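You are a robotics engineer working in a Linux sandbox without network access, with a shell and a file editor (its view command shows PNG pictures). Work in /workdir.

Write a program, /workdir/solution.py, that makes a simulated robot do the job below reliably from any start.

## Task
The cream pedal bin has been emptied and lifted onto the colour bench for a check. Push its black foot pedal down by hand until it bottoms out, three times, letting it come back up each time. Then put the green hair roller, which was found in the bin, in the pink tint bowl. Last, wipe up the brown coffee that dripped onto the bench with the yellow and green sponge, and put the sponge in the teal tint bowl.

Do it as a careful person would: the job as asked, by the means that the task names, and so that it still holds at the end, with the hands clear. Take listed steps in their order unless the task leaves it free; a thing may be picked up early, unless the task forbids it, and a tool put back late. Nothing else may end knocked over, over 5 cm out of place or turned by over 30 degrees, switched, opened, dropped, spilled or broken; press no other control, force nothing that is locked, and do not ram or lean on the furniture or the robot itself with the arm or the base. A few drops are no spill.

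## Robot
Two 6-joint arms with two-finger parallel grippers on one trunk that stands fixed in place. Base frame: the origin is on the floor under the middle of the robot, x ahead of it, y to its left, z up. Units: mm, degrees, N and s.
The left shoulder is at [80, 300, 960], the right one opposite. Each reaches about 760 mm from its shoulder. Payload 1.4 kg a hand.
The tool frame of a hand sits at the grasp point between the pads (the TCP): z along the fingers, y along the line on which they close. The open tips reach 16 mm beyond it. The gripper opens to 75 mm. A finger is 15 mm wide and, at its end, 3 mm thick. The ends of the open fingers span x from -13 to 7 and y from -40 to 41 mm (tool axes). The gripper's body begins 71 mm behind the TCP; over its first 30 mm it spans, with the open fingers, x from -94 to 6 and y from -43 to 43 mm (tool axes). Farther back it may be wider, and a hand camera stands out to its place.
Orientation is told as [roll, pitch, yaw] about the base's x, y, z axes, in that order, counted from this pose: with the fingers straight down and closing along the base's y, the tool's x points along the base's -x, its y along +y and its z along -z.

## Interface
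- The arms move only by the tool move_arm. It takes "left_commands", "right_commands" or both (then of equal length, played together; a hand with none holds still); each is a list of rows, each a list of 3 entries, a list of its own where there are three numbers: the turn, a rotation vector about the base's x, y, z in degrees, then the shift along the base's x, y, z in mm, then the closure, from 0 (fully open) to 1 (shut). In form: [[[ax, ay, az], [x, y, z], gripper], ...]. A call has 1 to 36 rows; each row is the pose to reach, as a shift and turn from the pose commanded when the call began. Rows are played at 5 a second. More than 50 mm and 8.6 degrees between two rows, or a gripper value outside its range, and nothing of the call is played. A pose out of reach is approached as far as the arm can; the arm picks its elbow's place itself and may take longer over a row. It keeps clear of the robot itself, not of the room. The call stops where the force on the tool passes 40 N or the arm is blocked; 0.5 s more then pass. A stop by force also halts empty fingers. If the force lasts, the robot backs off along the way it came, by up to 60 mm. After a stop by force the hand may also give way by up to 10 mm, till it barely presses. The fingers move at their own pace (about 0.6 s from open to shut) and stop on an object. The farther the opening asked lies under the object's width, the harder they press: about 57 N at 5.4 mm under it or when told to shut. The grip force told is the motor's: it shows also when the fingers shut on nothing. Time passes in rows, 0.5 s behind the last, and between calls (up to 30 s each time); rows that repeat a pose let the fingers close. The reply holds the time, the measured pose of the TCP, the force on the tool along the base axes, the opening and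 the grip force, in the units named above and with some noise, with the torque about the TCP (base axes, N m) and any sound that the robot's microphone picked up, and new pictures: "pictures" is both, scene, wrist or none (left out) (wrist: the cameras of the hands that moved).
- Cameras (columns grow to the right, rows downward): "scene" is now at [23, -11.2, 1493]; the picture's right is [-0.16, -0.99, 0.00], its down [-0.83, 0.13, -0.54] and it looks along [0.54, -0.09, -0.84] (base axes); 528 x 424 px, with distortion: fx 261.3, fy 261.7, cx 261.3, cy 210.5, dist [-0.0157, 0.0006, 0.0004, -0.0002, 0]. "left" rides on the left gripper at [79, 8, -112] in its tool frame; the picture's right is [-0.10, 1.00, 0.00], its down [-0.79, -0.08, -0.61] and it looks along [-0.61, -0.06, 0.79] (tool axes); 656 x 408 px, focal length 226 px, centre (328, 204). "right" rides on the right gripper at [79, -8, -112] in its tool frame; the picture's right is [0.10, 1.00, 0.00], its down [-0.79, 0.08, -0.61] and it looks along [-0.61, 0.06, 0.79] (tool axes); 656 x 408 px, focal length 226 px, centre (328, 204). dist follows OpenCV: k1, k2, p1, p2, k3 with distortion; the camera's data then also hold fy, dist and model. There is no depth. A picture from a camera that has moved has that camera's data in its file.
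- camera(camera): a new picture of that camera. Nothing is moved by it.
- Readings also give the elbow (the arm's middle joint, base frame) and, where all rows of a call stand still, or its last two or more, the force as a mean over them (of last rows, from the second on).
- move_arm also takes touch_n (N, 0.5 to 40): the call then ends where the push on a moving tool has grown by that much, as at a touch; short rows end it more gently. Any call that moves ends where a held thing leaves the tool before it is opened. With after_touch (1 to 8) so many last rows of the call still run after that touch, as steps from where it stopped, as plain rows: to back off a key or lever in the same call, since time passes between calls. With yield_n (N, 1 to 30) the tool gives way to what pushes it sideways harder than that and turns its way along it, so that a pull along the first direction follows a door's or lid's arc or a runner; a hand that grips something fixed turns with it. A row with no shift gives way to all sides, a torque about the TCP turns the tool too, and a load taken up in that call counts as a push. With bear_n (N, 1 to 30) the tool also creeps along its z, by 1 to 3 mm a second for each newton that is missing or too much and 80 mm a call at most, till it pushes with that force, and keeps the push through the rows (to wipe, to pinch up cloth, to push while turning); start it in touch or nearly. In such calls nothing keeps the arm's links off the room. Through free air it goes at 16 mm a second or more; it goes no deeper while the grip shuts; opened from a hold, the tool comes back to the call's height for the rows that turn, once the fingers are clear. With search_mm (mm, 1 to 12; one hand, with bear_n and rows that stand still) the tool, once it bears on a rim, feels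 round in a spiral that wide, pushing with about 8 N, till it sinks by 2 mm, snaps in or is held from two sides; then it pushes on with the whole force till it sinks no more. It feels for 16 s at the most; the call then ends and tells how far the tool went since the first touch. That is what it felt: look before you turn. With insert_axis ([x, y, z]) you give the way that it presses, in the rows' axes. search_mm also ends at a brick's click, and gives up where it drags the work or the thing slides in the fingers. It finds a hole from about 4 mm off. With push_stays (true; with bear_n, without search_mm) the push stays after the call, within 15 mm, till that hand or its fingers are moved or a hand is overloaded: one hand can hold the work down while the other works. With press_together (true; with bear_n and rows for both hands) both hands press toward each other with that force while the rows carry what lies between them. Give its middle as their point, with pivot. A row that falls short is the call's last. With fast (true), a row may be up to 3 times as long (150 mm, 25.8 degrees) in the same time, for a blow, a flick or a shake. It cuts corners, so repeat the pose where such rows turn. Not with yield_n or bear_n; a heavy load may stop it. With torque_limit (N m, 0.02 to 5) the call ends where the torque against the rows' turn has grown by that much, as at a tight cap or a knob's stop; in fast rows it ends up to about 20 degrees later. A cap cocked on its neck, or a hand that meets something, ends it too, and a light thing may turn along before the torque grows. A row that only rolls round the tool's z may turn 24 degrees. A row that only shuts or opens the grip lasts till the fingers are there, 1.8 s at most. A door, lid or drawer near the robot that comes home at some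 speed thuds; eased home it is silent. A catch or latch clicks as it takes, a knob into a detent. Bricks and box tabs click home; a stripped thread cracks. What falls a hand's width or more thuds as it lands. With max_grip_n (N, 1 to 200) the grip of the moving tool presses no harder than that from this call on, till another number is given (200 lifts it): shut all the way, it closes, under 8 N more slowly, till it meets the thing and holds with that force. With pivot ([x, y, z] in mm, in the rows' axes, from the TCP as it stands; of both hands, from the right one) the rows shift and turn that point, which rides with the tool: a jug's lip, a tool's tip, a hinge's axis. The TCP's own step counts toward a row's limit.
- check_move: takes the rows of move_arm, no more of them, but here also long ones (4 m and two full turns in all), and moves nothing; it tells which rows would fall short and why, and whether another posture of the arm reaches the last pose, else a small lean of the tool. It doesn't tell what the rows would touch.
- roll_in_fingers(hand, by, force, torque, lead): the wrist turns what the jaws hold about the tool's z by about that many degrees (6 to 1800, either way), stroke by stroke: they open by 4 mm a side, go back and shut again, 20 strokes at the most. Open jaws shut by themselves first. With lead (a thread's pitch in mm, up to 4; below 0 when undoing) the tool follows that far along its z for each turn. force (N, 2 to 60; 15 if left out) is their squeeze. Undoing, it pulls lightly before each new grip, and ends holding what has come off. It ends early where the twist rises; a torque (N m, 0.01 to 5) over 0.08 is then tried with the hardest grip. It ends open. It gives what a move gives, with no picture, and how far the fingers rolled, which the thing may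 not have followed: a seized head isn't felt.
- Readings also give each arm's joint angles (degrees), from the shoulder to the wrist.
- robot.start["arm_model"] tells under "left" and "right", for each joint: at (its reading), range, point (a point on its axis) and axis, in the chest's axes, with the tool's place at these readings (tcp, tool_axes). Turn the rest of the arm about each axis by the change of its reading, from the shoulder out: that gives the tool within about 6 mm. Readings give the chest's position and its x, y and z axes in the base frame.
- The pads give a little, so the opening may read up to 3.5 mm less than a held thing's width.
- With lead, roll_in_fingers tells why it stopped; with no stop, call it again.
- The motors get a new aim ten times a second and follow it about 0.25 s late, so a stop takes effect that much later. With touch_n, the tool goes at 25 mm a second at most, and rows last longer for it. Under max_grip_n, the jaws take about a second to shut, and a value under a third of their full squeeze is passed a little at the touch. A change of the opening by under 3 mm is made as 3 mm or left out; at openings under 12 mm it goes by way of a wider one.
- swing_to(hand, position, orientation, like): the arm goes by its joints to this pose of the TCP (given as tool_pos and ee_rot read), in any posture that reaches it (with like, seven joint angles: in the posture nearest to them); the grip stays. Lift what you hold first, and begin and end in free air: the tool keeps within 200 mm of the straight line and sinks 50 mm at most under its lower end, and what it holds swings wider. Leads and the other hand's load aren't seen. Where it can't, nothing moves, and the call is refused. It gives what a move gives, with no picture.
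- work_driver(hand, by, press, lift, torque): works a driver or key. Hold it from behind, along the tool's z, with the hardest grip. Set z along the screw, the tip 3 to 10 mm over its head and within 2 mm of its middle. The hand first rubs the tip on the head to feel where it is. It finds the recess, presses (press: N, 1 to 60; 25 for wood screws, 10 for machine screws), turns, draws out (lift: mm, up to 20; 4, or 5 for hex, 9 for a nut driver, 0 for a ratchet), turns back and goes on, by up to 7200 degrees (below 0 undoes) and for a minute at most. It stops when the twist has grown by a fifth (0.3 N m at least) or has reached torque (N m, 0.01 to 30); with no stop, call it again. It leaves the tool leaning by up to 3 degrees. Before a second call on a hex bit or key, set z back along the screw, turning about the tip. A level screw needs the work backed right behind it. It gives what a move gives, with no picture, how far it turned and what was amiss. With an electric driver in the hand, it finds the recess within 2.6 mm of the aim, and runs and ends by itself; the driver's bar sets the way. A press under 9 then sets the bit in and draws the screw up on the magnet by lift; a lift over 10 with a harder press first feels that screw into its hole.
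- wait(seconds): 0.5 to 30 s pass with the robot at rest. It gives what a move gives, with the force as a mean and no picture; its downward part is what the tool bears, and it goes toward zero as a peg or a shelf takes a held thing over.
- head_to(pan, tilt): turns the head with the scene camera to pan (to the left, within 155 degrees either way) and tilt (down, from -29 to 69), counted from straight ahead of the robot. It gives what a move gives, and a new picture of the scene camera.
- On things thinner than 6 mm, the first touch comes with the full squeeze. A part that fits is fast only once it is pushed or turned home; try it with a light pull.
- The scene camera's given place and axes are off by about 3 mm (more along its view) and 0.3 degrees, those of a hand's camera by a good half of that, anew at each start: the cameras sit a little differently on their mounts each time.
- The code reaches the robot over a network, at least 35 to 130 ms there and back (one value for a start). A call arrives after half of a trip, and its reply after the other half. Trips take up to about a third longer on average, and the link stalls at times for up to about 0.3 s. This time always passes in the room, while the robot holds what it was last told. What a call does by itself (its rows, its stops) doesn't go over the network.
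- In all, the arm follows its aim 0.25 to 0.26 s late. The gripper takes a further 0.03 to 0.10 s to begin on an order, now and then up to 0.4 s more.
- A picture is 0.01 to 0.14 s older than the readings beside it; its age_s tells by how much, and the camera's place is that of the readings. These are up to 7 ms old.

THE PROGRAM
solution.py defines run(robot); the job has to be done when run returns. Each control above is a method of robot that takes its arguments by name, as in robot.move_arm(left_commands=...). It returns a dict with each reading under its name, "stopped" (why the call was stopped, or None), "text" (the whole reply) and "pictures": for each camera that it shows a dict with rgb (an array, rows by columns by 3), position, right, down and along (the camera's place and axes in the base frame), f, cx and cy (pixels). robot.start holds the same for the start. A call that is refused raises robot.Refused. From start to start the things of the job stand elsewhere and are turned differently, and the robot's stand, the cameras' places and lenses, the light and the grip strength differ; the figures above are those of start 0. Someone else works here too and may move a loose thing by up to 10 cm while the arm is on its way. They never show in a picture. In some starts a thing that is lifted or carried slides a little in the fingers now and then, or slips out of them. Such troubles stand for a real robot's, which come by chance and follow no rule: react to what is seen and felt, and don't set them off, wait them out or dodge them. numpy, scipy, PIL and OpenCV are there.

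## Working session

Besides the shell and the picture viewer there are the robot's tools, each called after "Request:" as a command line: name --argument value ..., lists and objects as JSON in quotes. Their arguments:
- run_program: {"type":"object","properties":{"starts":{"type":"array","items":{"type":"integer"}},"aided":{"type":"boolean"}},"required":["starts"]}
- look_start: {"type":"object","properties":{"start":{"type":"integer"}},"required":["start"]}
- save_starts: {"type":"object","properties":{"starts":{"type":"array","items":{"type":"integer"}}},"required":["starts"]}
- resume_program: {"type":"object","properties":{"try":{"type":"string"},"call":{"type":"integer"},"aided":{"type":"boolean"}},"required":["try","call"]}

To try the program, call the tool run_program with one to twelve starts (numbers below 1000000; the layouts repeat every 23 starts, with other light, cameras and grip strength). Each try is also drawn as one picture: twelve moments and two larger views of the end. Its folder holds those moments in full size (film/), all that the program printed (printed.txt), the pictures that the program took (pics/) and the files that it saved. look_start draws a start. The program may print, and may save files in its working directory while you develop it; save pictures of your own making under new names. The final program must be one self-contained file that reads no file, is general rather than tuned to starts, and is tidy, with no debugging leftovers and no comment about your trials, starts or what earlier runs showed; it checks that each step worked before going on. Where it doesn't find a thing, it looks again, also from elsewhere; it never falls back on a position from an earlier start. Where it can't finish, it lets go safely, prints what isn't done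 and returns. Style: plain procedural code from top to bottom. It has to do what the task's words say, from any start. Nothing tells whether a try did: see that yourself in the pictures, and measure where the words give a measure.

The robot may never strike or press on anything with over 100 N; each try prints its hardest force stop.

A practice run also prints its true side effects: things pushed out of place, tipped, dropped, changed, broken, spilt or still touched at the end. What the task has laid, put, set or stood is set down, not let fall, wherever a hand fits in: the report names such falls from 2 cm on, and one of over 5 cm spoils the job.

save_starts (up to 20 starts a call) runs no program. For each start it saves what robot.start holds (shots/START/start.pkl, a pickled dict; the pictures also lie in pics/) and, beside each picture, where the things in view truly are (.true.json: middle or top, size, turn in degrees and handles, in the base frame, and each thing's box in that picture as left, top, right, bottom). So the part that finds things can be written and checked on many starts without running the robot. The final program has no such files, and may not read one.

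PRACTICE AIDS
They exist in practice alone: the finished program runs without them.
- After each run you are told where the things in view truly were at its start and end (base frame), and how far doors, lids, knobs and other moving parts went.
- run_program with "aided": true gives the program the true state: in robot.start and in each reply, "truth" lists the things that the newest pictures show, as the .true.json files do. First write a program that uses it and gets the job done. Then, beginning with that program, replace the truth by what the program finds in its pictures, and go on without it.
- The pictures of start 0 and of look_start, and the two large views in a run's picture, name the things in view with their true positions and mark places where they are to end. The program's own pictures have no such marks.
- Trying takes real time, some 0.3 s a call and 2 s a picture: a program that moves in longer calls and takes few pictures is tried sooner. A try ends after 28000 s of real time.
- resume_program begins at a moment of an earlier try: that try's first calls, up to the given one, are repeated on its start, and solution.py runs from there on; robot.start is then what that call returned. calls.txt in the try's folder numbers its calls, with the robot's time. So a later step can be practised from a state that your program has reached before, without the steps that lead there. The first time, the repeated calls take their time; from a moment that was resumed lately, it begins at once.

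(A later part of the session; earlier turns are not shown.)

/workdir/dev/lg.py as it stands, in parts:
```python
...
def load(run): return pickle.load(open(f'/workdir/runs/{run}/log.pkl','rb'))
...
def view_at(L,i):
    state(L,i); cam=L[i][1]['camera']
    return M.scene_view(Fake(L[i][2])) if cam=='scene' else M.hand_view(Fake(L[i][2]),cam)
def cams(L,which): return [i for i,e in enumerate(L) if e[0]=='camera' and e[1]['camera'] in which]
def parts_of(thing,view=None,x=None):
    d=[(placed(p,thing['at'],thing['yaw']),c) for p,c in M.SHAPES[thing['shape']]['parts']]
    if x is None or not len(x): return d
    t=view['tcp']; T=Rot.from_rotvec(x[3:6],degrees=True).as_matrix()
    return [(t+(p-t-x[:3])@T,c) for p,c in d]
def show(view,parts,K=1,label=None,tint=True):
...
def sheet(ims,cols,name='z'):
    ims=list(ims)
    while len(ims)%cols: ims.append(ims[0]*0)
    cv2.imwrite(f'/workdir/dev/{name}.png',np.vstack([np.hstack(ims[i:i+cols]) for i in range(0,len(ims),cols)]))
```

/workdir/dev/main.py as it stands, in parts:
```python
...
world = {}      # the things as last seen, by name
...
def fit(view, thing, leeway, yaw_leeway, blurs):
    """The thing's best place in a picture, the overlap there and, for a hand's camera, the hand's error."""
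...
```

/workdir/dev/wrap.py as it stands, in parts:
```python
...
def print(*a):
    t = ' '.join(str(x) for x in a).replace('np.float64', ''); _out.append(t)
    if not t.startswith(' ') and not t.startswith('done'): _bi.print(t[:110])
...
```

```bash
cd /workdir && export OMP_NUM_THREADS=1 && python3 - <<'E'
import json,glob,numpy as np
for s in range(0,31):
    try: T=json.load(open(f'shots/{s}/pics/000_scene.true.json'))['things']
    except Exception as e: continue
    o=[]
    for t in T:
        if t['name'] in('hair roller','pedal bin'): o.append((t['name'][:4],t.get('size'),t.get('foot_top_z')))
        if t['name']=='tint bowl' and len([x for x in o if x[0]=='bowl'])==0: o.append(('bowl',t['size']))
        if t['name']=='sponge':
            q=np.array(t['corners']); o.append(('sp',np.linalg.norm(q[1]-q[0]).round(),np.linalg.norm(q[2]-q[1]).round(),t['top_z']))
    print(s,*o)
E
```

```text
0 ('hair', [40.0, 35.0, 55.0], [860.0, 915.0]) ('bowl', [168.0, 132.0, 56.0]) ('sp', np.float64(93.0), np.float64(65.0), 892.0)
1 ('hair', [40.0, 35.0, 55.0], [860.0, 915.0]) ('bowl', [168.0, 132.0, 56.0]) ('sp', np.float64(60.0), np.float64(94.0), 892.0) ('peda', [250.0, 250.0, 345.0], [860.0, 1205.0])
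2 ('hair', [40.0, 35.0, 55.0], [860.0, 915.0]) ('bowl', [168.0, 132.0, 56.0]) ('sp', np.float64(59.0), np.float64(93.0), 892.0) ('peda', [250.0, 250.0, 345.0], [860.0, 1205.0])
3 ('hair', [40.0, 35.0, 55.0], [860.0, 915.0]) ('bowl', [168.0, 132.0, 56.0]) ('sp', np.float64(90.0), np.float64(62.0), 892.0) ('peda', [250.0, 250.0, 345.0], [860.0, 1205.0])
5 ('hair', [40.0, 35.0, 55.0], [860.0, 915.0]) ('bowl', [168.0, 132.0, 56.0]) ('sp', np.float64(65.0), np.float64(90.0), 892.0) ('peda', [250.0, 250.0, 345.0], [860.0, 1205.0])
6 ('hair', [40.0, 35.0, 55.0], [860.0, 915.0]) ('bowl', [168.0, 132.0, 56.0]) ('sp', np.float64(61.0), np.float64(91.0), 892.0) ('peda', [250.0, 250.0, 345.0], [860.0, 1205.0])
7 ('hair', [40.0, 35.0, 55.0], [860.0, 915.0]) ('bowl', [168.0, 132.0, 56.0]) ('sp', np.float64(90.0), np.float64(60.0), 892.0)
9 ('hair', [40.0, 35.0, 55.0], [860.0, 915.0]) ('bowl', [168.0, 132.0, 56.0]) ('sp', np.float64(90.0), np.float64(62.0), 892.0) ('peda', [250.0, 250.0, 345.0], [860.0, 1205.0])
10 ('hair', [40.0, 35.0, 55.0], [860.0, 915.0]) ('bowl', [168.0, 132.0, 56.0]) ('sp', np.float64(90.0), np.float64(66.0), 892.0) ('peda', [250.0, 250.0, 345.0], [860.0, 1205.0])
11 ('hair', [40.0, 35.0, 55.0], [860.0, 915.0]) ('bowl', [168.0, 132.0, 56.0]) ('sp', np.float64(90.0), np.float64(61.0), 892.0) ('peda', [250.0, 250.0, 345.0], [860.0, 1205.0])
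12 ('hair', [40.0, 35.0, 55.0], [860.0, 915.0]) ('bowl', [168.0, 132.0, 56.0]) ('sp', np.float64(94.0), np.float64(65.0), 892.0) ('peda', [250.0, 250.0, 345.0], [860.0, 1205.0])
13 ('hair', [40.0, 35.0, 55.0], [860.0, 915.0]) ('bowl', [168.0, 132.0, 56.0]) ('sp', np.float64(62.0), np.float64(89.0), 892.0) ('peda', [250.0, 250.0, 345.0], [860.0, 1205.0])
14 ('hair', [40.0, 35.0, 55.0], [860.0, 915.0]) ('bowl', [168.0, 132.0, 56.0]) ('sp', np.float64(94.0), np.float64(66.0), 892.0) ('peda', [250.0, 250.0, 345.0], [860.0, 1205.0])
15 ('hair', [40.0, 35.0, 55.0], [860.0, 915.0]) ('bowl', [168.0, 132.0, 56.0]) ('sp', np.float64(90.0), np.float64(60.0), 892.0)
16 ('hair', [40.0, 35.0, 55.0], [860.0, 915.0]) ('bowl', [168.0, 132.0, 56.0]) ('sp', np.float64(90.0), np.float64(61.0), 892.0) ('peda', [250.0, 250.0, 345.0], [860.0, 1205.0])
17 ('hair', [40.0, 35.0, 55.0], [860.0, 915.0]) ('bowl', [168.0, 132.0, 56.0]) ('sp', np.float64(90.0), np.float64(61.0), 892.0)
18 ('hair', [40.0, 35.0, 55.0], [860.0, 915.0]) ('bowl', [168.0, 132.0, 56.0]) ('sp', np.float64(62.0), np.float64(90.0), 892.0) ('peda', [250.0, 250.0, 345.0], [860.0, 1205.0])
19 ('hair', [40.0, 35.0, 55.0], [860.0, 915.0]) ('bowl', [168.0, 132.0, 56.0]) ('sp', np.float64(90.0), np.float64(61.0), 892.0) ('peda', [250.0, 250.0, 345.0], [860.0, 1205.0])
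20 ('hair', [40.0, 35.0, 55.0], [860.0, 915.0]) ('bowl', [168.0, 132.0, 56.0]) ('sp', np.float64(90.0), np.float64(61.0), 892.0) ('peda', [250.0, 250.0, 345.0], [860.0, 1205.0])
21 ('hair', [40.0, 35.0, 55.0], [860.0, 915.0]) ('bowl', [168.0, 132.0, 56.0]) ('sp', np.float64(91.0), np.float64(62.0), 892.0) ('peda', [250.0, 250.0, 345.0], [860.0, 1205.0])
22 ('hair', [40.0, 35.0, 55.0], [860.0, 915.0]) ('bowl', [168.0, 132.0, 56.0]) ('sp', np.float64(60.0), np.float64(94.0), 892.0) ('peda', [250.0, 250.0, 345.0], [860.0, 1205.0])
23 ('hair', [40.0, 35.0, 55.0], [860.0, 915.0]) ('bowl', [168.0, 132.0, 56.0]) ('sp', np.float64(93.0), np.float64(65.0), 892.0)
24 ('hair', [40.0, 35.0, 55.0], [860.0, 915.0]) ('bowl', [168.0, 132.0, 56.0]) ('sp', np.float64(60.0), np.float64(94.0), 892.0) ('peda', [250.0, 250.0, 345.0], [860.0, 1205.0])
25 ('hair', [40.0, 35.0, 55.0], [860.0, 915.0]) ('bowl', [168.0, 132.0, 56.0]) ('sp', np.float64(59.0), np.float64(93.0), 892.0) ('peda', [250.0, 250.0, 345.0], [860.0, 1205.0])
26 ('hair', [40.0, 35.0, 55.0], [860.0, 915.0]) ('bowl', [168.0, 132.0, 56.0]) ('sp', np.float64(90.0), np.float64(62.0), 892.0) ('peda', [250.0, 250.0, 345.0], [860.0, 1205.0])
28 ('hair', [40.0, 35.0, 55.0], [860.0, 915.0]) ('bowl', [168.0, 132.0, 56.0]) ('sp', np.float64(65.0), np.float64(90.0), 892.0) ('peda', [250.0, 250.0, 345.0], [860.0, 1205.0])
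29 ('hair', [40.0, 35.0, 55.0], [860.0, 915.0]) ('bowl', [168.0, 132.0, 56.0]) ('sp', np.float64(61.0), np.float64(91.0), 892.0) ('peda', [250.0, 250.0, 345.0], [860.0, 1205.0])
30 ('hair', [40.0, 35.0, 55.0], [860.0, 915.0]) ('bowl', [168.0, 132.0, 56.0]) ('sp', np.float64(90.0), np.float64(60.0), 892.0)
```

```bash
cd /workdir && export OMP_NUM_THREADS=1 && for s in 19 5 10 14 20 17; do echo == $s; sed '/thud/q' runs/009_start$s/dev.txt | grep -v "^      T" | cut -c1-110 | head -12; done; python3 - <<'E'
import sys; sys.path.insert(0,'dev')
from lg import *
ims=[]
for s in (19,5,10,14,20,17):
    L=load(f'009_start{s}'); c=cams(L,['left','right'])
    i=[i for i in c if L[i-1][2][L[i][1]['camera']+'_ft_force'][2]>4 and i>10][0]
    v=view_at(L,i); th,o,x=fit(v,world['bin'],1.5,2,[12,5,1.5]); print(s,i,x,o); ims.append(show(v,parts_of(th,v,x),label=f'{s} {i}',tint=False)[:330])
sheet(ims,2)
E
```

```text
== 19
   press plan 23.693880401924993 left (0, 15, 40, 85)
   sight bin overlap 0.85 error [13.5  4.2  3.2 -2.5  5.6 -0.6] dyaw 1.6
   sight bin overlap 0.84 error [ 9.1  6.  -0.8 -3.5  5.5 -1.3] dyaw 1.8
   sight bin overlap 0.86 error [ 7.2  5.4 -1.2 -3.   4.2 -1.3] dyaw 1.7
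   push 8.0 travel 1.4 [-6.  4. -5.] [-1.6, 1.1, 12.3]  [0.0]
   push 11.0 travel 2.3 [-6.  4. -6.] [-4.3, 1.6, 14.0]  [0.0]
   push 14.0 travel 11.1 [ -8.   5. -14.] [-0.2, 0.1, 14.3]  [1.7]
      call 20 34.3 ['heard: click']
   push 17.0 travel 32.0 [ -8.   6. -35.] [3.1, -2.5, 10.8] heard: click [6.3]
   push 20.0 travel 41.9 [-11.   8. -45.] [-3.4, 1.6, 21.7]  [6.5]
   push 23.0 travel 43.4 [-12.   8. -47.] [-9.4, 6.2, 29.9]  [6.5]
      call 25 45.4 ['heard: thud']
== 5
   press plan 19.158502149827395 right (14, 0, 35, 60)
   sight bin overlap 0.90 error [15.  13.7 -2.4 -1.2 -1.4  2.2] dyaw 1.9
   sight bin overlap 0.89 error [10.6 16.4 -0.7 -4.7 -3.3 -2. ] dyaw 3.7
   sight bin overlap 0.87 error [14.  21.5 -1.2 -4.6  0.5  0.6] dyaw 3.2
   sight bin overlap 0.87 error [15.6 19.5 -0.8 -5.6 -0.  -2.2] dyaw 3.9
   push 8.0 travel 1.0 [-12.  -3.  -8.] [-1.7, 0.3, 12.2]  [0.0]
   push 11.0 travel 3.4 [-13.  -3. -10.] [-2.5, -1.4, 13.8]  [0.4]
   push 14.0 travel 11.2 [-14.  -3. -18.] [-0.7, -0.4, 14.0]  [1.9]
      call 22 37.5 ['heard: click']
   push 17.0 travel 30.9 [-15.  -4. -38.] [3.8, 0.9, 10.7] heard: click [6.0]
   push 20.0 travel 39.1 [-16.  -5. -46.] [-4.3, -0.6, 22.2]  [6.5]
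   push 23.0 travel 41.3 [-18.  -6. -48.] [-7.2, -1.8, 30.8]  [6.5]
== 10
   press plan 23.740965589845786 right (0, 0, 40, 60)
   sight bin overlap 0.83 error [ 11.2  13.4 -10.5  -5.4   2.8  -0.6] dyaw 2.8
   sight bin overlap 0.86 error [ 4.1  9.2 -8.7 -1.7 -0.8 -2.4] dyaw 1.9
   sight bin overlap 0.84 error [ 5.5 13.5 -9.3 -5.3  0.9 -3.8] dyaw 3.8
   push 8.0 travel 1.6 [-10.  -2.  -5.] [-4.2, -1.8, 10.0]  [0.0]
   push 11.0 travel 2.9 [-10.  -3.  -7.] [-1.5, -0.2, 13.8]  [0.0]
   push 14.0 travel 7.6 [-11.  -3. -11.] [-2.0, -1.6, 14.9]  [0.7]
   push 17.0 travel 22.5 [-12.  -4. -26.] [1.8, 0.8, 14.2]  [3.8]
      call 22 38.1 ['heard: click']
   push 20.0 travel 38.5 [-13.  -5. -42.] [0.4, 1.1, 18.1] heard: click [6.5]
   push 23.0 travel 45.5 [-15.  -5. -49.] [-4.5, -2.0, 23.5]  [6.5]
   push 26.0 travel 47.0 [-15.  -5. -51.] [-3.3, -1.0, 30.9]  [6.5]
== 14
   press plan 23.560939507121283 right (0, -15, 40, 60)
   sight bin overlap 0.90 error [ 17.6   4.6 -14.1  -1.8   0.9   2.8] dyaw -0.2
   sight bin overlap 0.91 error [  9.4   4.5 -10.9  -2.3  -1.3   1.6] dyaw 0.0
   sight bin overlap 0.89 error [  9.3   6.7 -12.5  -3.   -2.4   0.4] dyaw 0.5
   push 8.0 travel 1.5 [-8. -3. -7.] [-2.8, -2.7, 8.4]  [0.0]
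   push 11.0 travel 2.5 [-9. -3. -8.] [-1.1, -0.7, 10.7]  [0.0]
   push 14.0 travel 5.7 [ -9.  -3. -11.] [0.7, 0.6, 14.8]  [0.5]
   push 17.0 travel 15.8 [-10.  -3. -21.] [-0.8, 0.9, 15.2]  [2.5]
      call 22 36.6 ['heard: click']
   push 20.0 travel 34.6 [-10.  -3. -40.] [1.5, 2.4, 17.4] heard: click [6.5]
   push 23.0 travel 39.0 [-12.  -4. -44.] [-3.8, -2.0, 23.2]  [6.5]
      call 26 45.4 ['heard: thud']
== 20
   press plan 22.30663579032855 left (0, 0, 35, -60)
   sight bin overlap 0.87 error [  5.1 -10.   -8.7   3.2  -6.6  -3.3] dyaw -1.8
   sight bin overlap 0.84 error [ 4.9 -8.7 -3.7 -1.8 -5.5 -1.4] dyaw -1.3
   sight bin overlap 0.85 error [ 4.9 -7.  -5.1 -5.4 -6.6 -0.6] dyaw -0.9
   push 8.0 travel 1.6 [-6.  3. -8.] [-5.3, 3.0, 8.0]  [0.0]
   push 11.0 travel 2.4 [-7.  3. -9.] [0.1, -0.3, 13.1]  [0.0]
   push 14.0 travel 5.4 [ -7.   3. -12.] [-2.2, 2.1, 14.1]  [0.4]
   push 17.0 travel 16.6 [ -8.   4. -23.] [-0.6, 1.6, 14.7]  [3.0]
      call 21 35.6 ['heard: click']
   push 20.0 travel 32.8 [ -8.   5. -39.] [0.9, -1.2, 18.0] heard: click [6.5]
   push 23.0 travel 36.9 [ -9.   7. -43.] [-3.8, 1.9, 23.0]  [6.5]
      call 25 43.2 ['heard: thud']
== 17
   press plan 22.265816259240427 right (0, 0, 35, 85)
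   sight bin overlap 0.90 error [ -0.8  10.9 -11.5  -3.   -0.3   1.6] dyaw 1.1
   sight bin overlap 0.88 error [-3.6  9.2 -6.9  2.1 -0.1  0.1] dyaw 1.3
   sight bin overlap 0.89 error [-3.3  7.2 -8.8  1.8 -0.9 -0.5] dyaw 1.3
   push 8.0 travel 1.6 [-7. -3. -9.] [3.1, 2.7, 11.6]  [0.0]
   push 11.0 travel 3.0 [ -8.  -3. -10.] [-1.6, 1.3, 14.1]  [0.1]
   push 14.0 travel 8.0 [ -9.  -3. -15.] [1.6, 2.4, 13.8]  [0.9]
      call 20 35.1 ['heard: click']
   push 17.0 travel 27.5 [ -9.  -4. -35.] [-4.5, -1.3, 14.4] heard: click [5.2]
   push 20.0 travel 37.3 [-11.  -4. -45.] [0.2, 0.1, 21.5]  [6.5]
   push 23.0 travel 44.3 [-12.  -5. -52.] [-0.4, 0.6, 24.8]  [6.5]
   push 26.0 travel 46.2 [-13.  -5. -54.] [-5.7, -2.5, 28.8]  [6.5]
19 16 [11.1  5.6 -1.3 -2.9  5.2 -2.7] 0.7984301447868347
5 18 [24.1 24.8  2.1  1.1  7.1  1.1] 0.8747537136077881
10 17 [ 3.7  6.4 -4.6  3.2  0.9  1.7] 0.9013514518737793
14 17 [ 9.5  5.8 -7.1  1.5 -1.   3. ] 0.897793710231781
20 16 [  7.5 -11.6  -3.6  -3.8  -6.3  -1.1] 0.8292865753173828
17 16 [-1.6  9.7 -9.4 -0.5 -0.7 -0.2] 0.874510645866394
```

View /workdir/dev/z.png

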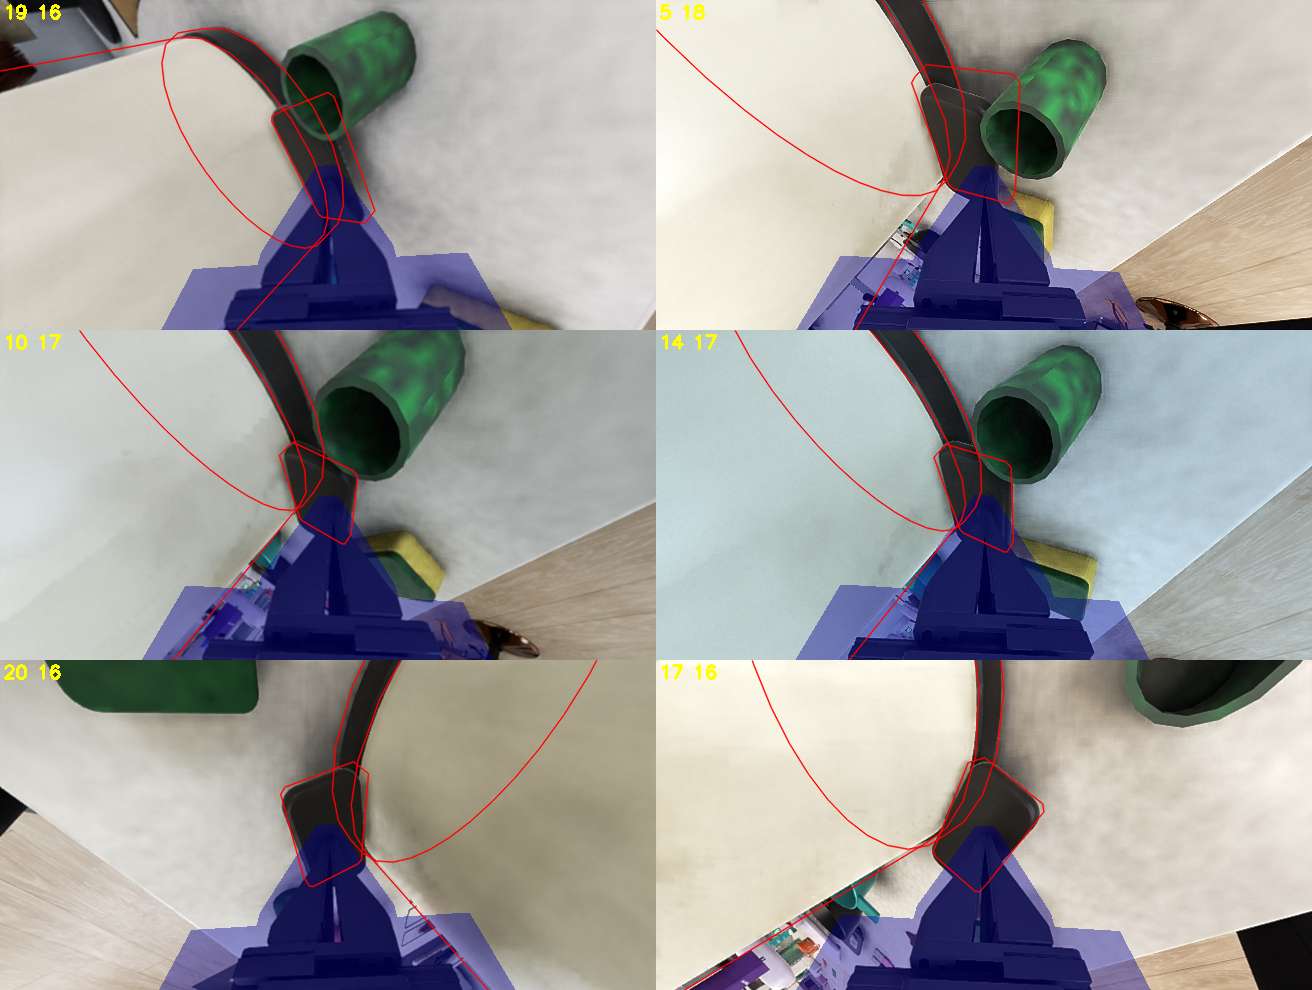

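```bash
cd /workdir && ls && ls dev runs && wc -l dev/main.py && sed -n 1,420p dev/main.py
```

```text
dev
pics
runs
shots
solution.py
start0
dev:
aim.py
base.py
cal.py
col.py
e1.py
e2.py
e3.py
e4.py
held.py
kin.py
lay.py
lg.py
m0.png
m1.png
m2.png
m3.png
main.py
mk.sh
mont.py
mot.py
ov.py
ov2.py
ov3.py
res.py
see.py
sheet.py
tscene.py
wrap.py
z.png

runs:
003_start0
004_start0
005_start0
006_start2
007_start0
007_start2
008_start0
008_start17
008_start19
008_start2
009_start10
009_start14
009_start17
009_start19
009_start20
009_start5
1056 dev/main.py
"""Presses the bin's pedal three times, puts the hair roller in the pink bowl,
wipes up the coffee with the sponge and puts the sponge in the teal bowl.

Things are found by matching their outlines in the scene camera. Close to a thing, the
hand's camera tells where the fingers truly are. Units: mm, degrees, N.
"""
from itertools import product

import cv2
import numpy as np
from scipy.optimize import least_squares
from scipy.spatial.transform import Rotation as Rot

BENCH = 860.0                       # height of the bench top
UP = np.array([0.0, 0.0, 1.0])
DOWN = np.diag([-1.0, 1.0, -1.0])   # tool axes with the fingers straight down
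SIDE = {'left': 1.0, 'right': -1.0}

UPPER_ARM, FOREARM, WRIST_LINK, FOREARM_BEND = 264.0, 252.3, 74.0, 13.8
WRIST_POINT = np.array([-44.0, 0.0, -166.3])        # in the tool frame
STIFFNESS = np.array([80, 80, 80, 10, 10, 10])      # of the joints, N m per radian
FRICTION_LAG = np.array([0.15, 0.5, 0.4, 0.4, 0.15, 0.2])
FULL_OPENING, FINGER_TIP = 75.0, 16.0

PEDAL_AHEAD, PEDAL_TOP, PEDAL_STROKE = 150.0, 44.0, 26.0
BIN_HEIGHT, BOWL_HEIGHT, BOWL_RADIUS = 345.0, 56.0, 66.0
HOVER = BENCH + 92.0                # the empty fingers pass over all low things at this height
WIPE_FORCE = 5.5

world = {}      # the things as last seen, by name
arms = {}       # for each hand: the commanded joints, the closure and what it holds
latest = {}     # the last reply and the last survey picture


# ---------------------------------------------------------------- shapes

def rings(*profile):
    """Points on a body of revolution, given as (radius, height) pairs."""
    a = np.linspace(0, 2 * np.pi, 24, endpoint=False)
    return np.vstack([np.c_[r * np.cos(a), r * np.sin(a), np.full(24, z)] for r, z in profile])


def block(x0, x1, half_y, z0, z1, bevel=3.0):
    """Corners of a box with bevelled upright edges."""
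    plan = [(x0, half_y - bevel), (x0 + bevel, half_y), (x1 - bevel, half_y), (x1, half_y - bevel)]
    return np.array([[x, s * y, z] for x, y in plan for s in (-1, 1) for z in (z0, z1)], float)


def bowl(colour):
    body = rings((38, 0), (52, 20), (BOWL_RADIUS, BOWL_HEIGHT))
    return dict(parts=[(body, colour), (block(60, 102, 17, 49, 55), colour)], yaws=range(0, 360, 30),
                solids=[(0, 0, 0, BOWL_RADIUS, BOWL_HEIGHT), (82, 20, 17, 0, BOWL_HEIGHT)])


def sponge(parts, turn, half_width, height, grip_height):
    return dict(parts=parts, yaws=range(0, turn, 30), solids=[(0, 45, half_width, 0, height)],
                height=height, grip_height=grip_height, least_opening=5, squeeze=18)


def roller(points, yaws, solid, grip_height):
    return dict(parts=[(points, 'green')], yaws=yaws, solids=[solid],
                height=solid[4], grip_height=grip_height, least_opening=20, squeeze=12)


# parts: convex pieces with their colour; solids: (middle x, half x, half y, rounding, top)
SHAPES = {
    'bin': dict(parts=[(rings((125, 0), (125, 22)), 'dark'), (rings((122, 22), (122, 200)), None),
                       (block(-172, -126, 40, 34, PEDAL_TOP), 'dark')],
                solids=[(0, 0, 0, 126, BIN_HEIGHT + 30), (-PEDAL_AHEAD, 23, 40, 0, PEDAL_TOP)]),
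    'pink bowl': bowl('pink'),
    'teal bowl': bowl('teal'),
    'sponge': sponge([(block(-45, 45, 30, 0, 24), 'yellow'), (block(-45, 45, 30, 24, 32), 'green')], 180, 30, 32, 24),
    'sponge upside down': sponge([(block(-45, 45, 30, 0, 8), 'green'), (block(-45, 45, 30, 8, 32), 'yellow')],
                                 180, 30, 32, 24),
    'sponge on its side': sponge([(block(-45, 45, 12, 0, 60) - [0, 4, 0], 'yellow'),
                                  (block(-45, 45, 4, 0, 60, 1) + [0, 12, 0], 'green')], 360, 16, 60, 29),
    'roller': roller(rings((18, 0), (18, 55)), [0], (0, 0, 0, 19, 55), 33),
    'roller lying': roller(rings((18, -27.5), (18, 27.5))[:, ::-1] + 18 * UP, range(0, 180, 30),
                           (0, 28, 18, 0, 36), 21),
}


def placed(points, at, yaw):
    """A shape's points for a thing that stands on the bench."""
    return points @ Rot.from_euler('z', yaw, degrees=True).as_matrix().T + [at[0], at[1], BENCH]


def level(heading):
    return np.array([np.cos(np.radians(heading)), np.sin(np.radians(heading)), 0.0])


def level_grid(xs, ys, z):
    x, y = np.meshgrid(xs, ys, indexing='ij')
    return np.stack([x, y, np.full_like(x, z)], -1)


# ---------------------------------------------------------------- arm geometry

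def orient(heading, tilt, lean=0.0, roll=0.0):
    """Tool axes with the fingers tilted from straight down toward the heading."""
    turn = Rot.from_euler('ZXY', [heading, lean, -tilt], degrees=True) * Rot.from_euler('z', roll, degrees=True)
    return turn.as_matrix() @ DOWN


def arm_base(hand):
    return np.array([60.0, 300.0 * SIDE[hand], 960.0])


def bearing(hand, point):
    """Heading from the arm's base to a point."""
    return np.degrees(np.arctan2(point[1] - arm_base(hand)[1], point[0] - arm_base(hand)[0]))


def joints_for(hand, p, R):
    """The six joint angles for a tool pose; out of reach, the arm is stretched toward it."""
    wrist = p + R @ WRIST_POINT - arm_base(hand)
    swing = np.arctan2(wrist[1], wrist[0])
    out, fingers = level(np.degrees(swing)), R[:, 2]
    tilt = np.arctan2(fingers @ out, -fingers[2])
    motor = np.cos(tilt) * out + np.sin(tilt) * UP
    r, h = wrist @ out - 20 - WRIST_LINK * np.sin(tilt), wrist[2] + WRIST_LINK * np.cos(tilt)
    bend = np.arccos(np.clip((r * r + h * h - UPPER_ARM ** 2 - FOREARM ** 2) / (2 * UPPER_ARM * FOREARM), -1, 1))
    shoulder = np.arctan2(r, h) - np.arctan2(FOREARM * np.sin(bend), UPPER_ARM + FOREARM * np.cos(bend))
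    elbow = bend + np.radians(FOREARM_BEND)
    return np.degrees([swing, shoulder, elbow, np.pi - tilt - shoulder - elbow,
                       np.arcsin(fingers[1] * out[0] - fingers[0] * out[1]),
                       np.arctan2(-R[:, 1] @ motor, -R[:, 0] @ motor)])


def chain(hand, q):
    """The tool's position and axes, and a point and the direction of each joint's axis."""
    a = np.radians(q)
    out, across = level(q[0]), level(q[0] + 90)
    ray = lambda angle: np.sin(angle) * out + np.cos(angle) * UP
    shoulder = arm_base(hand) + 20 * out
    elbow = shoulder + UPPER_ARM * ray(a[1])
    knuckle = elbow + FOREARM * ray(a[1] + a[2] - np.radians(FOREARM_BEND))
    link, motor = ray(a[1:4].sum()), ray(a[1:4].sum() - np.pi / 2)
    wrist = knuckle + WRIST_LINK * link
    fingers = np.cos(a[4]) * link + np.sin(a[4]) * across
    side = np.cos(a[4]) * across - np.sin(a[4]) * link
    R = np.array([-np.cos(a[5]) * motor - np.sin(a[5]) * side, np.cos(a[5]) * side - np.sin(a[5]) * motor, fingers]).T
    return (wrist - R @ WRIST_POINT, R, np.array([arm_base(hand), shoulder, elbow, knuckle, wrist, wrist]),
            np.array([UP, across, across, across, motor, -fingers]))


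def spare_reach(q):
    """How much farther the arm could stretch; negative near the end of a wrist joint's range."""
    if abs(q[3]) > 83 or abs(q[4]) > 75 or abs(q[5]) > 110:
        return -1.0
    return (UPPER_ARM + FOREARM) * (1 - np.cos(np.radians(q[2] - FOREARM_BEND) / 2))


def joints_within_reach(hand, p, R):
    """Joint angles for the pose, with the fingers tilted farther outward if the reach needs it."""
    outward = Rot.from_rotvec(-level(bearing(hand, p) + 90), degrees=True).as_matrix()
    for _ in range(20):
        q = joints_for(hand, p, R)
        if q[2] > FOREARM_BEND + 14:
            break
        R = outward @ R
    return q


def give(hand, q, force, moment=(0.0, 0.0, 0.0)):
    """How far the soft joints must be commanded beyond q for the tool to exert this load."""
    p, _, points, axes = chain(hand, q)
    return np.degrees((axes * (np.cross(p - points, force) / 1000 + moment)).sum(1) / STIFFNESS)


def finger_balls():
    """Balls (x, y, z, radius) that fill one finger, y counted from its pad."""
    sections = ((14, -9, 4), (4, -15, 7), (-10, -26, 12), (-25, -42, 17), (-42, -62, 22), (-58, -84, 25))
    return np.array([[x, thick / 2, z, thick / 2 + 1] for z, back, thick in sections
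                     for x in np.linspace(back + thick / 2, 7 - thick / 2, (20 - back) // 14 + 1)])


FINGER_BALLS = finger_balls()
BODY_BALLS = np.array([[x, y, -85, 19] for x in (-80, -56, -32, -8) for y in (-30, 0, 30)]
                      + [[-44, 0, z, 33] for z in (-115, -140, -166, -190)]
                      + [[x, 4, -120, 9] for x in (0, 20, 40, 60)] + [[84, 8, -118, 17]], float)


def arm_balls(hand, q, opening):
    """Middles and radii of balls that fill the hand, its camera, the wrist and the forearm."""
    p, R, points, axes = chain(hand, q)
    pad = FINGER_BALLS + [0, opening / 2, 0, 0]
    tool = np.vstack([pad, pad * [1, -1, 1, 1], BODY_BALLS * [1, SIDE[hand], 1, 1]])
    motors = [points[4] + 50 * axes[4], points[4] + 75 * axes[4], points[3] + 40 * axes[4]]
    forearm = [points[3] + k * (points[2] - points[3]) for k in np.linspace(0, 1, 6)]
    return np.vstack([p + tool[:, :3] @ R.T, motors, forearm]), np.r_[tool[:, 3], [35] * 3, [40] * 6]


def solids(but=()):
    """Rows (x, y, cos, sin, half x, half y, rounding, top) for the things on the bench."""
    return np.array([[*(thing['at'] + x * level(thing['yaw'])[:2]), *level(thing['yaw'])[:2], *size]
                     for name, thing in world.items() if name not in but
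                     for x, *size in SHAPES[thing['shape']]['solids']]).reshape(-1, 8)


def distances(points, obstacles):
    """For each point, the distance to the nearest of the solids."""
    x, y, cos, sin, half_x, half_y, rounding, top = obstacles.T
    dx, dy = points[:, :1] - x, points[:, 1:2] - y
    a, b = np.abs(dx * cos + dy * sin) - half_x, np.abs(dy * cos - dx * sin) - half_y
    plan = np.hypot(np.maximum(a, 0), np.maximum(b, 0)) + np.minimum(np.maximum(a, b), 0) - rounding
    above = points[:, 2:] - BENCH - top
    gap = np.hypot(np.maximum(plan, 0), np.maximum(above, 0)) + np.minimum(np.maximum(plan, above), 0)
    return gap.min(1, initial=500.0)


def clearance(hand, q, opening, obstacles, load=None, free_tips=False):
    """The least gap between the arm and the room, less an allowance for the hand's uncertain lean."""
    p, R = chain(hand, q)[:2]
    middles, radii = arm_balls(hand, q, opening)
    lever = np.linalg.norm(middles - p, axis=1)
    gaps = distances(middles, obstacles)
    if free_tips:
        gaps[lever < 40] = 500.0
    gaps = np.minimum(gaps, np.where(middles[:, 2] > p[2], middles[:, 2] - BENCH, 500.0) + 60 * (lever < 70))
    gap = (gaps - radii - 0.06 * np.minimum(lever, 150)).min()
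    return gap if load is None else min(gap, distances(p + load @ R.T, obstacles).min())


# ---------------------------------------------------------------- moving

def tool_pose(hand):
    reply = latest['reply']
    return (np.array(reply[hand + '_tool_pos'], float),
            Rot.from_euler('xyz', reply[hand + '_ee_rot'], degrees=True).as_matrix() @ DOWN)


def joints_now(hand):
    return joints_for(hand, *tool_pose(hand))


def opening_now(hand):
    return latest['reply'][hand + '_opening']


def between(hand, q0, q1, step):
    """Joint rows from q0 to q1, with the tool going at most about step mm from one to the next."""
    length = np.linalg.norm(chain(hand, q1)[0] - chain(hand, q0)[0])
    count = int(np.ceil(max(length / step, np.abs(q1 - q0).max() / 8, 1)))
    while True:
        rows = np.linspace(q0, q1, count + 1)
        poses = [chain(hand, q)[:2] for q in rows]
        if all(np.linalg.norm(p1 - p0) < 45 and np.trace(R1 @ R0.T) > 1 + 2 * np.cos(np.radians(8))
               for (p0, R0), (p1, R1) in zip(poses, poses[1:])):
            return list(rows[1:])
        count += 1


def regain(robot, hand):
    """A stop changes the commanded pose: lifts the hand off what it met and reads that pose anew."""
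    arm, before = arms[hand], joints_now(hand)
    rows = [[[0, 0, 0], (k * (6 * UP - level(before[0]))).tolist(), arm['closure']] for k in range(1, 11)]
    for _ in range(3):
        latest['reply'] = robot.move_arm(**{hand + '_commands': rows})
        if not latest['reply']['stopped']:
            break
    arm['aim'] = joints_now(hand) + FRICTION_LAG * np.tanh(joints_now(hand) - before)
    arm['trim'] = np.zeros(6)


def move(robot, hand, goals, step=30.0, rest=0, opening=None, **options):
    """Commands the joints through the goals. False if the robot stopped on the way."""
    arm = arms[hand]
    if opening is not None:
        arm['closure'] = 1 - opening / FULL_OPENING
    path = [q for q0, q1 in zip([arm['aim']] + goals, goals) for q in between(hand, q0, q1, step)]
    path += [goals[-1]] * rest
    latest['heard'] = ''
    while path:
        part, path = path[:36], path[36:]
        p0, R0 = chain(hand, arm['aim'])[:2]
        rows = [[Rot.from_matrix(R @ R0.T).as_rotvec(degrees=True).tolist(), (p - p0).tolist(), arm['closure']]
                for p, R, _, _ in (chain(hand, q) for q in part)]
        reply = latest['reply'] = robot.move_arm(**{hand + '_commands': rows}, **options)
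        latest['heard'] += ''.join(line for line in reply['text'].splitlines() if line.startswith('heard'))
        arm['aim'] = part[-1]
        if reply['stopped']:
            print(f"{hand} arm: {reply['stopped']}")
            regain(robot, hand)
            return False
    return True


def miss_size(miss, R):
    """The length of a miss, in which the part across the fingers counts double."""
    return np.linalg.norm(miss @ R * [1, 2, 1])


def reach(robot, hand, p, R, step=12.0, within=None):
    """A short move to a pose; if within is given, it is trimmed till the readings are that close."""
    arm, goal = arms[hand], joints_within_reach(hand, p, R)
    lead = FRICTION_LAG * np.tanh((goal - joints_now(hand)) / 0.3)
    for _ in range(4):
        if not move(robot, hand, [goal + lead + arm['trim']], step):
            return False
        if not within:
            break
        arm['trim'] = np.clip(arm['trim'] + 0.8 * (goal - joints_now(hand)), -1.5, 1.5)
        if miss_size(tool_pose(hand)[0] - p, R) < within:
            break
    return True


def travel(robot, hand, p, R, opening=None):
    """A long move through free air, drawn back and raised as far as the things in the way need."""
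    start, goal = joints_now(hand), joints_within_reach(hand, p, R)
    held = arms[hand]['held']
    obstacles, load = solids(), held['points'] if held else None
    gap = lambda q: clearance(hand, q, max(opening_now(hand), opening or 0), obstacles, load)
    wanted = min(25.0, gap(start) - 1, gap(goal) - 1)

    def withdrawn(q, back, rise):
        at, axes = chain(hand, q)[:2]
        return joints_within_reach(hand, at - back * level(q[0]) + rise * UP, axes)

    best = None
    for back, rise in sorted(product((0, 50, 100, 160), (0, 30, 70)), key=sum):
        route = [withdrawn(start, back, rise), withdrawn(goal, back, rise), goal]
        rows = [q for q0, q1 in zip([start] + route, route) for q in np.linspace(q0, q1, 10)]
        least = min(gap(q) for q in rows) - 50 * any(abs(q[3]) > 87 for q in route)
        if best is None or least > best[0]:
            best = least, route
        if least >= wanted:
            break
    arms[hand].update(parked=False, trim=np.zeros(6))
    return move(robot, hand, best[1], 22.0 if held else 32.0, opening=opening)


def rise(robot, hand, height, step=12.0):
    """Lifts the tool straight up to the height, if it is lower."""
    p, R = tool_pose(hand)
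    return p[2] > height - 5 or reach(robot, hand, np.r_[p[:2], height], R, step)


def park(robot, hand):
    """Swings an empty arm out to its side, clear of the bench and of the scene camera's view."""
    if not arms[hand]['parked']:
        rise(robot, hand, HOVER + 25, 20.0)
        arms[hand]['parked'] = travel(robot, hand, np.array([200, 540 * SIDE[hand], 1010.0]),
                                      orient(60 * SIDE[hand], 20), FULL_OPENING)


# ---------------------------------------------------------------- seeing

def project(cam, points):
    """Pixels at which a camera sees points of the base frame."""
    rel = np.atleast_2d(points) - cam['position']
    depth = np.maximum(rel @ cam['along'], 5.0)
    x, y = rel @ cam['right'] / depth, rel @ cam['down'] / depth
    if 'dist' in cam:
        k1, k2, p1, p2, k3 = cam['dist']
        r = np.minimum(x * x + y * y, 4.0)
        gain = 1 + r * (k1 + r * (k2 + r * k3))
        x, y = (x * gain + 2 * p1 * x * y + p2 * (r + 2 * x * x),
                y * gain + 2 * p2 * x * y + p1 * (r + 2 * y * y))
    return np.c_[cam['f'] * x + cam['cx'], cam.get('fy', cam['f']) * y + cam['cy']]


def back_project(cam, pixels, height):
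    """Points at the given height that lie behind the pixels."""
    lens = np.array([[cam['f'], 0, cam['cx']], [0, cam.get('fy', cam['f']), cam['cy']], [0, 0, 1]])
    flat = cv2.undistortPoints(np.array(pixels, float).reshape(-1, 1, 2), lens,
                               np.array(cam.get('dist', np.zeros(5)), float))[:, 0]
    rays = cam['along'] + flat[:, :1] * cam['right'] + flat[:, 1:] * cam['down']
    return cam['position'] + rays * (height - cam['position'][2]) / np.minimum(rays[:, 2:], -1e-3)


def sample(cam, image, points):
    """Values of an image at points of the base frame; zero outside of it."""
    u = np.rint(project(cam, points.reshape(-1, 3))).astype(int)
    inside = (u >= 0).all(1) & (u < image.shape[1::-1]).all(1)
    values = np.zeros((len(u),) + image.shape[2:], image.dtype)
    values[inside] = image[u[inside, 1], u[inside, 0]]
    return values.reshape(points.shape[:-1] + image.shape[2:])


def read_picture(cam):
    """Adds to a picture its colours relative to the white bench and a mask for each colour."""
    pixels = np.mgrid[0:cam['rgb'].shape[1]:5, 0:cam['rgb'].shape[0]:5].reshape(2, -1).T
    spots, colours = back_project(cam, pixels, BENCH), cam['rgb'][pixels[:, 1], pixels[:, 0]].astype(float)
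    pale = (colours.min(1) > 60) & (colours.min(1) > 0.7 * colours.max(1))
    on_top = pale & (np.abs(spots[:, 0] - 530) < 130) & (np.abs(spots[:, 1]) < 560)
    bench = colours[on_top if on_top.sum() > 30 else colours.min(1) >= np.median(colours.min(1))]
    white = np.maximum(np.median(bench[bench.min(1) >= np.median(bench.min(1))], 0), 1)
    rgb = cv2.GaussianBlur((cam['rgb'] / white).astype(np.float32), (0, 0), 0.7)
    hue, sat, val = cv2.split(cv2.cvtColor(rgb, cv2.COLOR_RGB2HSV))
    chroma = sat * val
    between = lambda low, high: (hue > low) & (hue < high)
    view = dict(cam, tone=rgb, known=np.ones(hue.shape, bool))
    view['green'] = between(76, 164) & (val < 0.8) & ((chroma > 0.07) | (sat > 0.2) & (chroma > 0.025))
    view['yellow'] = between(38, 76) & (chroma > 0.16) & (sat > 0.24)
    view['teal'] = between(164, 200) & ((chroma > 0.2) | (sat > 0.5) & (chroma > 0.07))
    view['pink'] = between(310, 355) & (chroma > 0.17)
    view['dark'] = (val < 0.45) & (chroma < 0.12) & ~view['green'] & ~view['teal']
    view['brown'] = between(8, 46) & (sat > 0.3) & (chroma > 0.14) & (val < 0.85)
    view['bare'] = (val > 0.55) & (sat < 0.16)
    return view


def paint(cam, parts, pixels, soft, colours):
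    """How much of each colour the convex parts, the farthest first, put on the pixels."""
    image = np.zeros((len(pixels), len(colours)), np.float32)
    for points, colour in sorted(parts, key=lambda part: -np.linalg.norm(part[0].mean(0) - cam['position'])):
        u = project(cam, points)
        hull = u[cv2.convexHull(u.astype(np.float32), returnPoints=False)[:, 0]]
        edge = np.roll(hull, -1, 0) - hull
        normal = edge[:, ::-1] * [1, -1] / (np.linalg.norm(edge, axis=1, keepdims=True) + 1e-9)
        depth = (normal.astype(np.float32) @ pixels.T - (normal * hull).sum(1, keepdims=True).astype(np.float32)).max(0)
        cover = np.clip(0.5 - depth / (2 * soft), 0, 1)[:, None]
        image += cover * (np.array([c == colour for c in colours], np.float32) - image)
    return image


def match(view, draw, spread, blurs):
    """Finds the values for which draw(values) looks like the picture; also gives the overlap, 0 to 1."""
```

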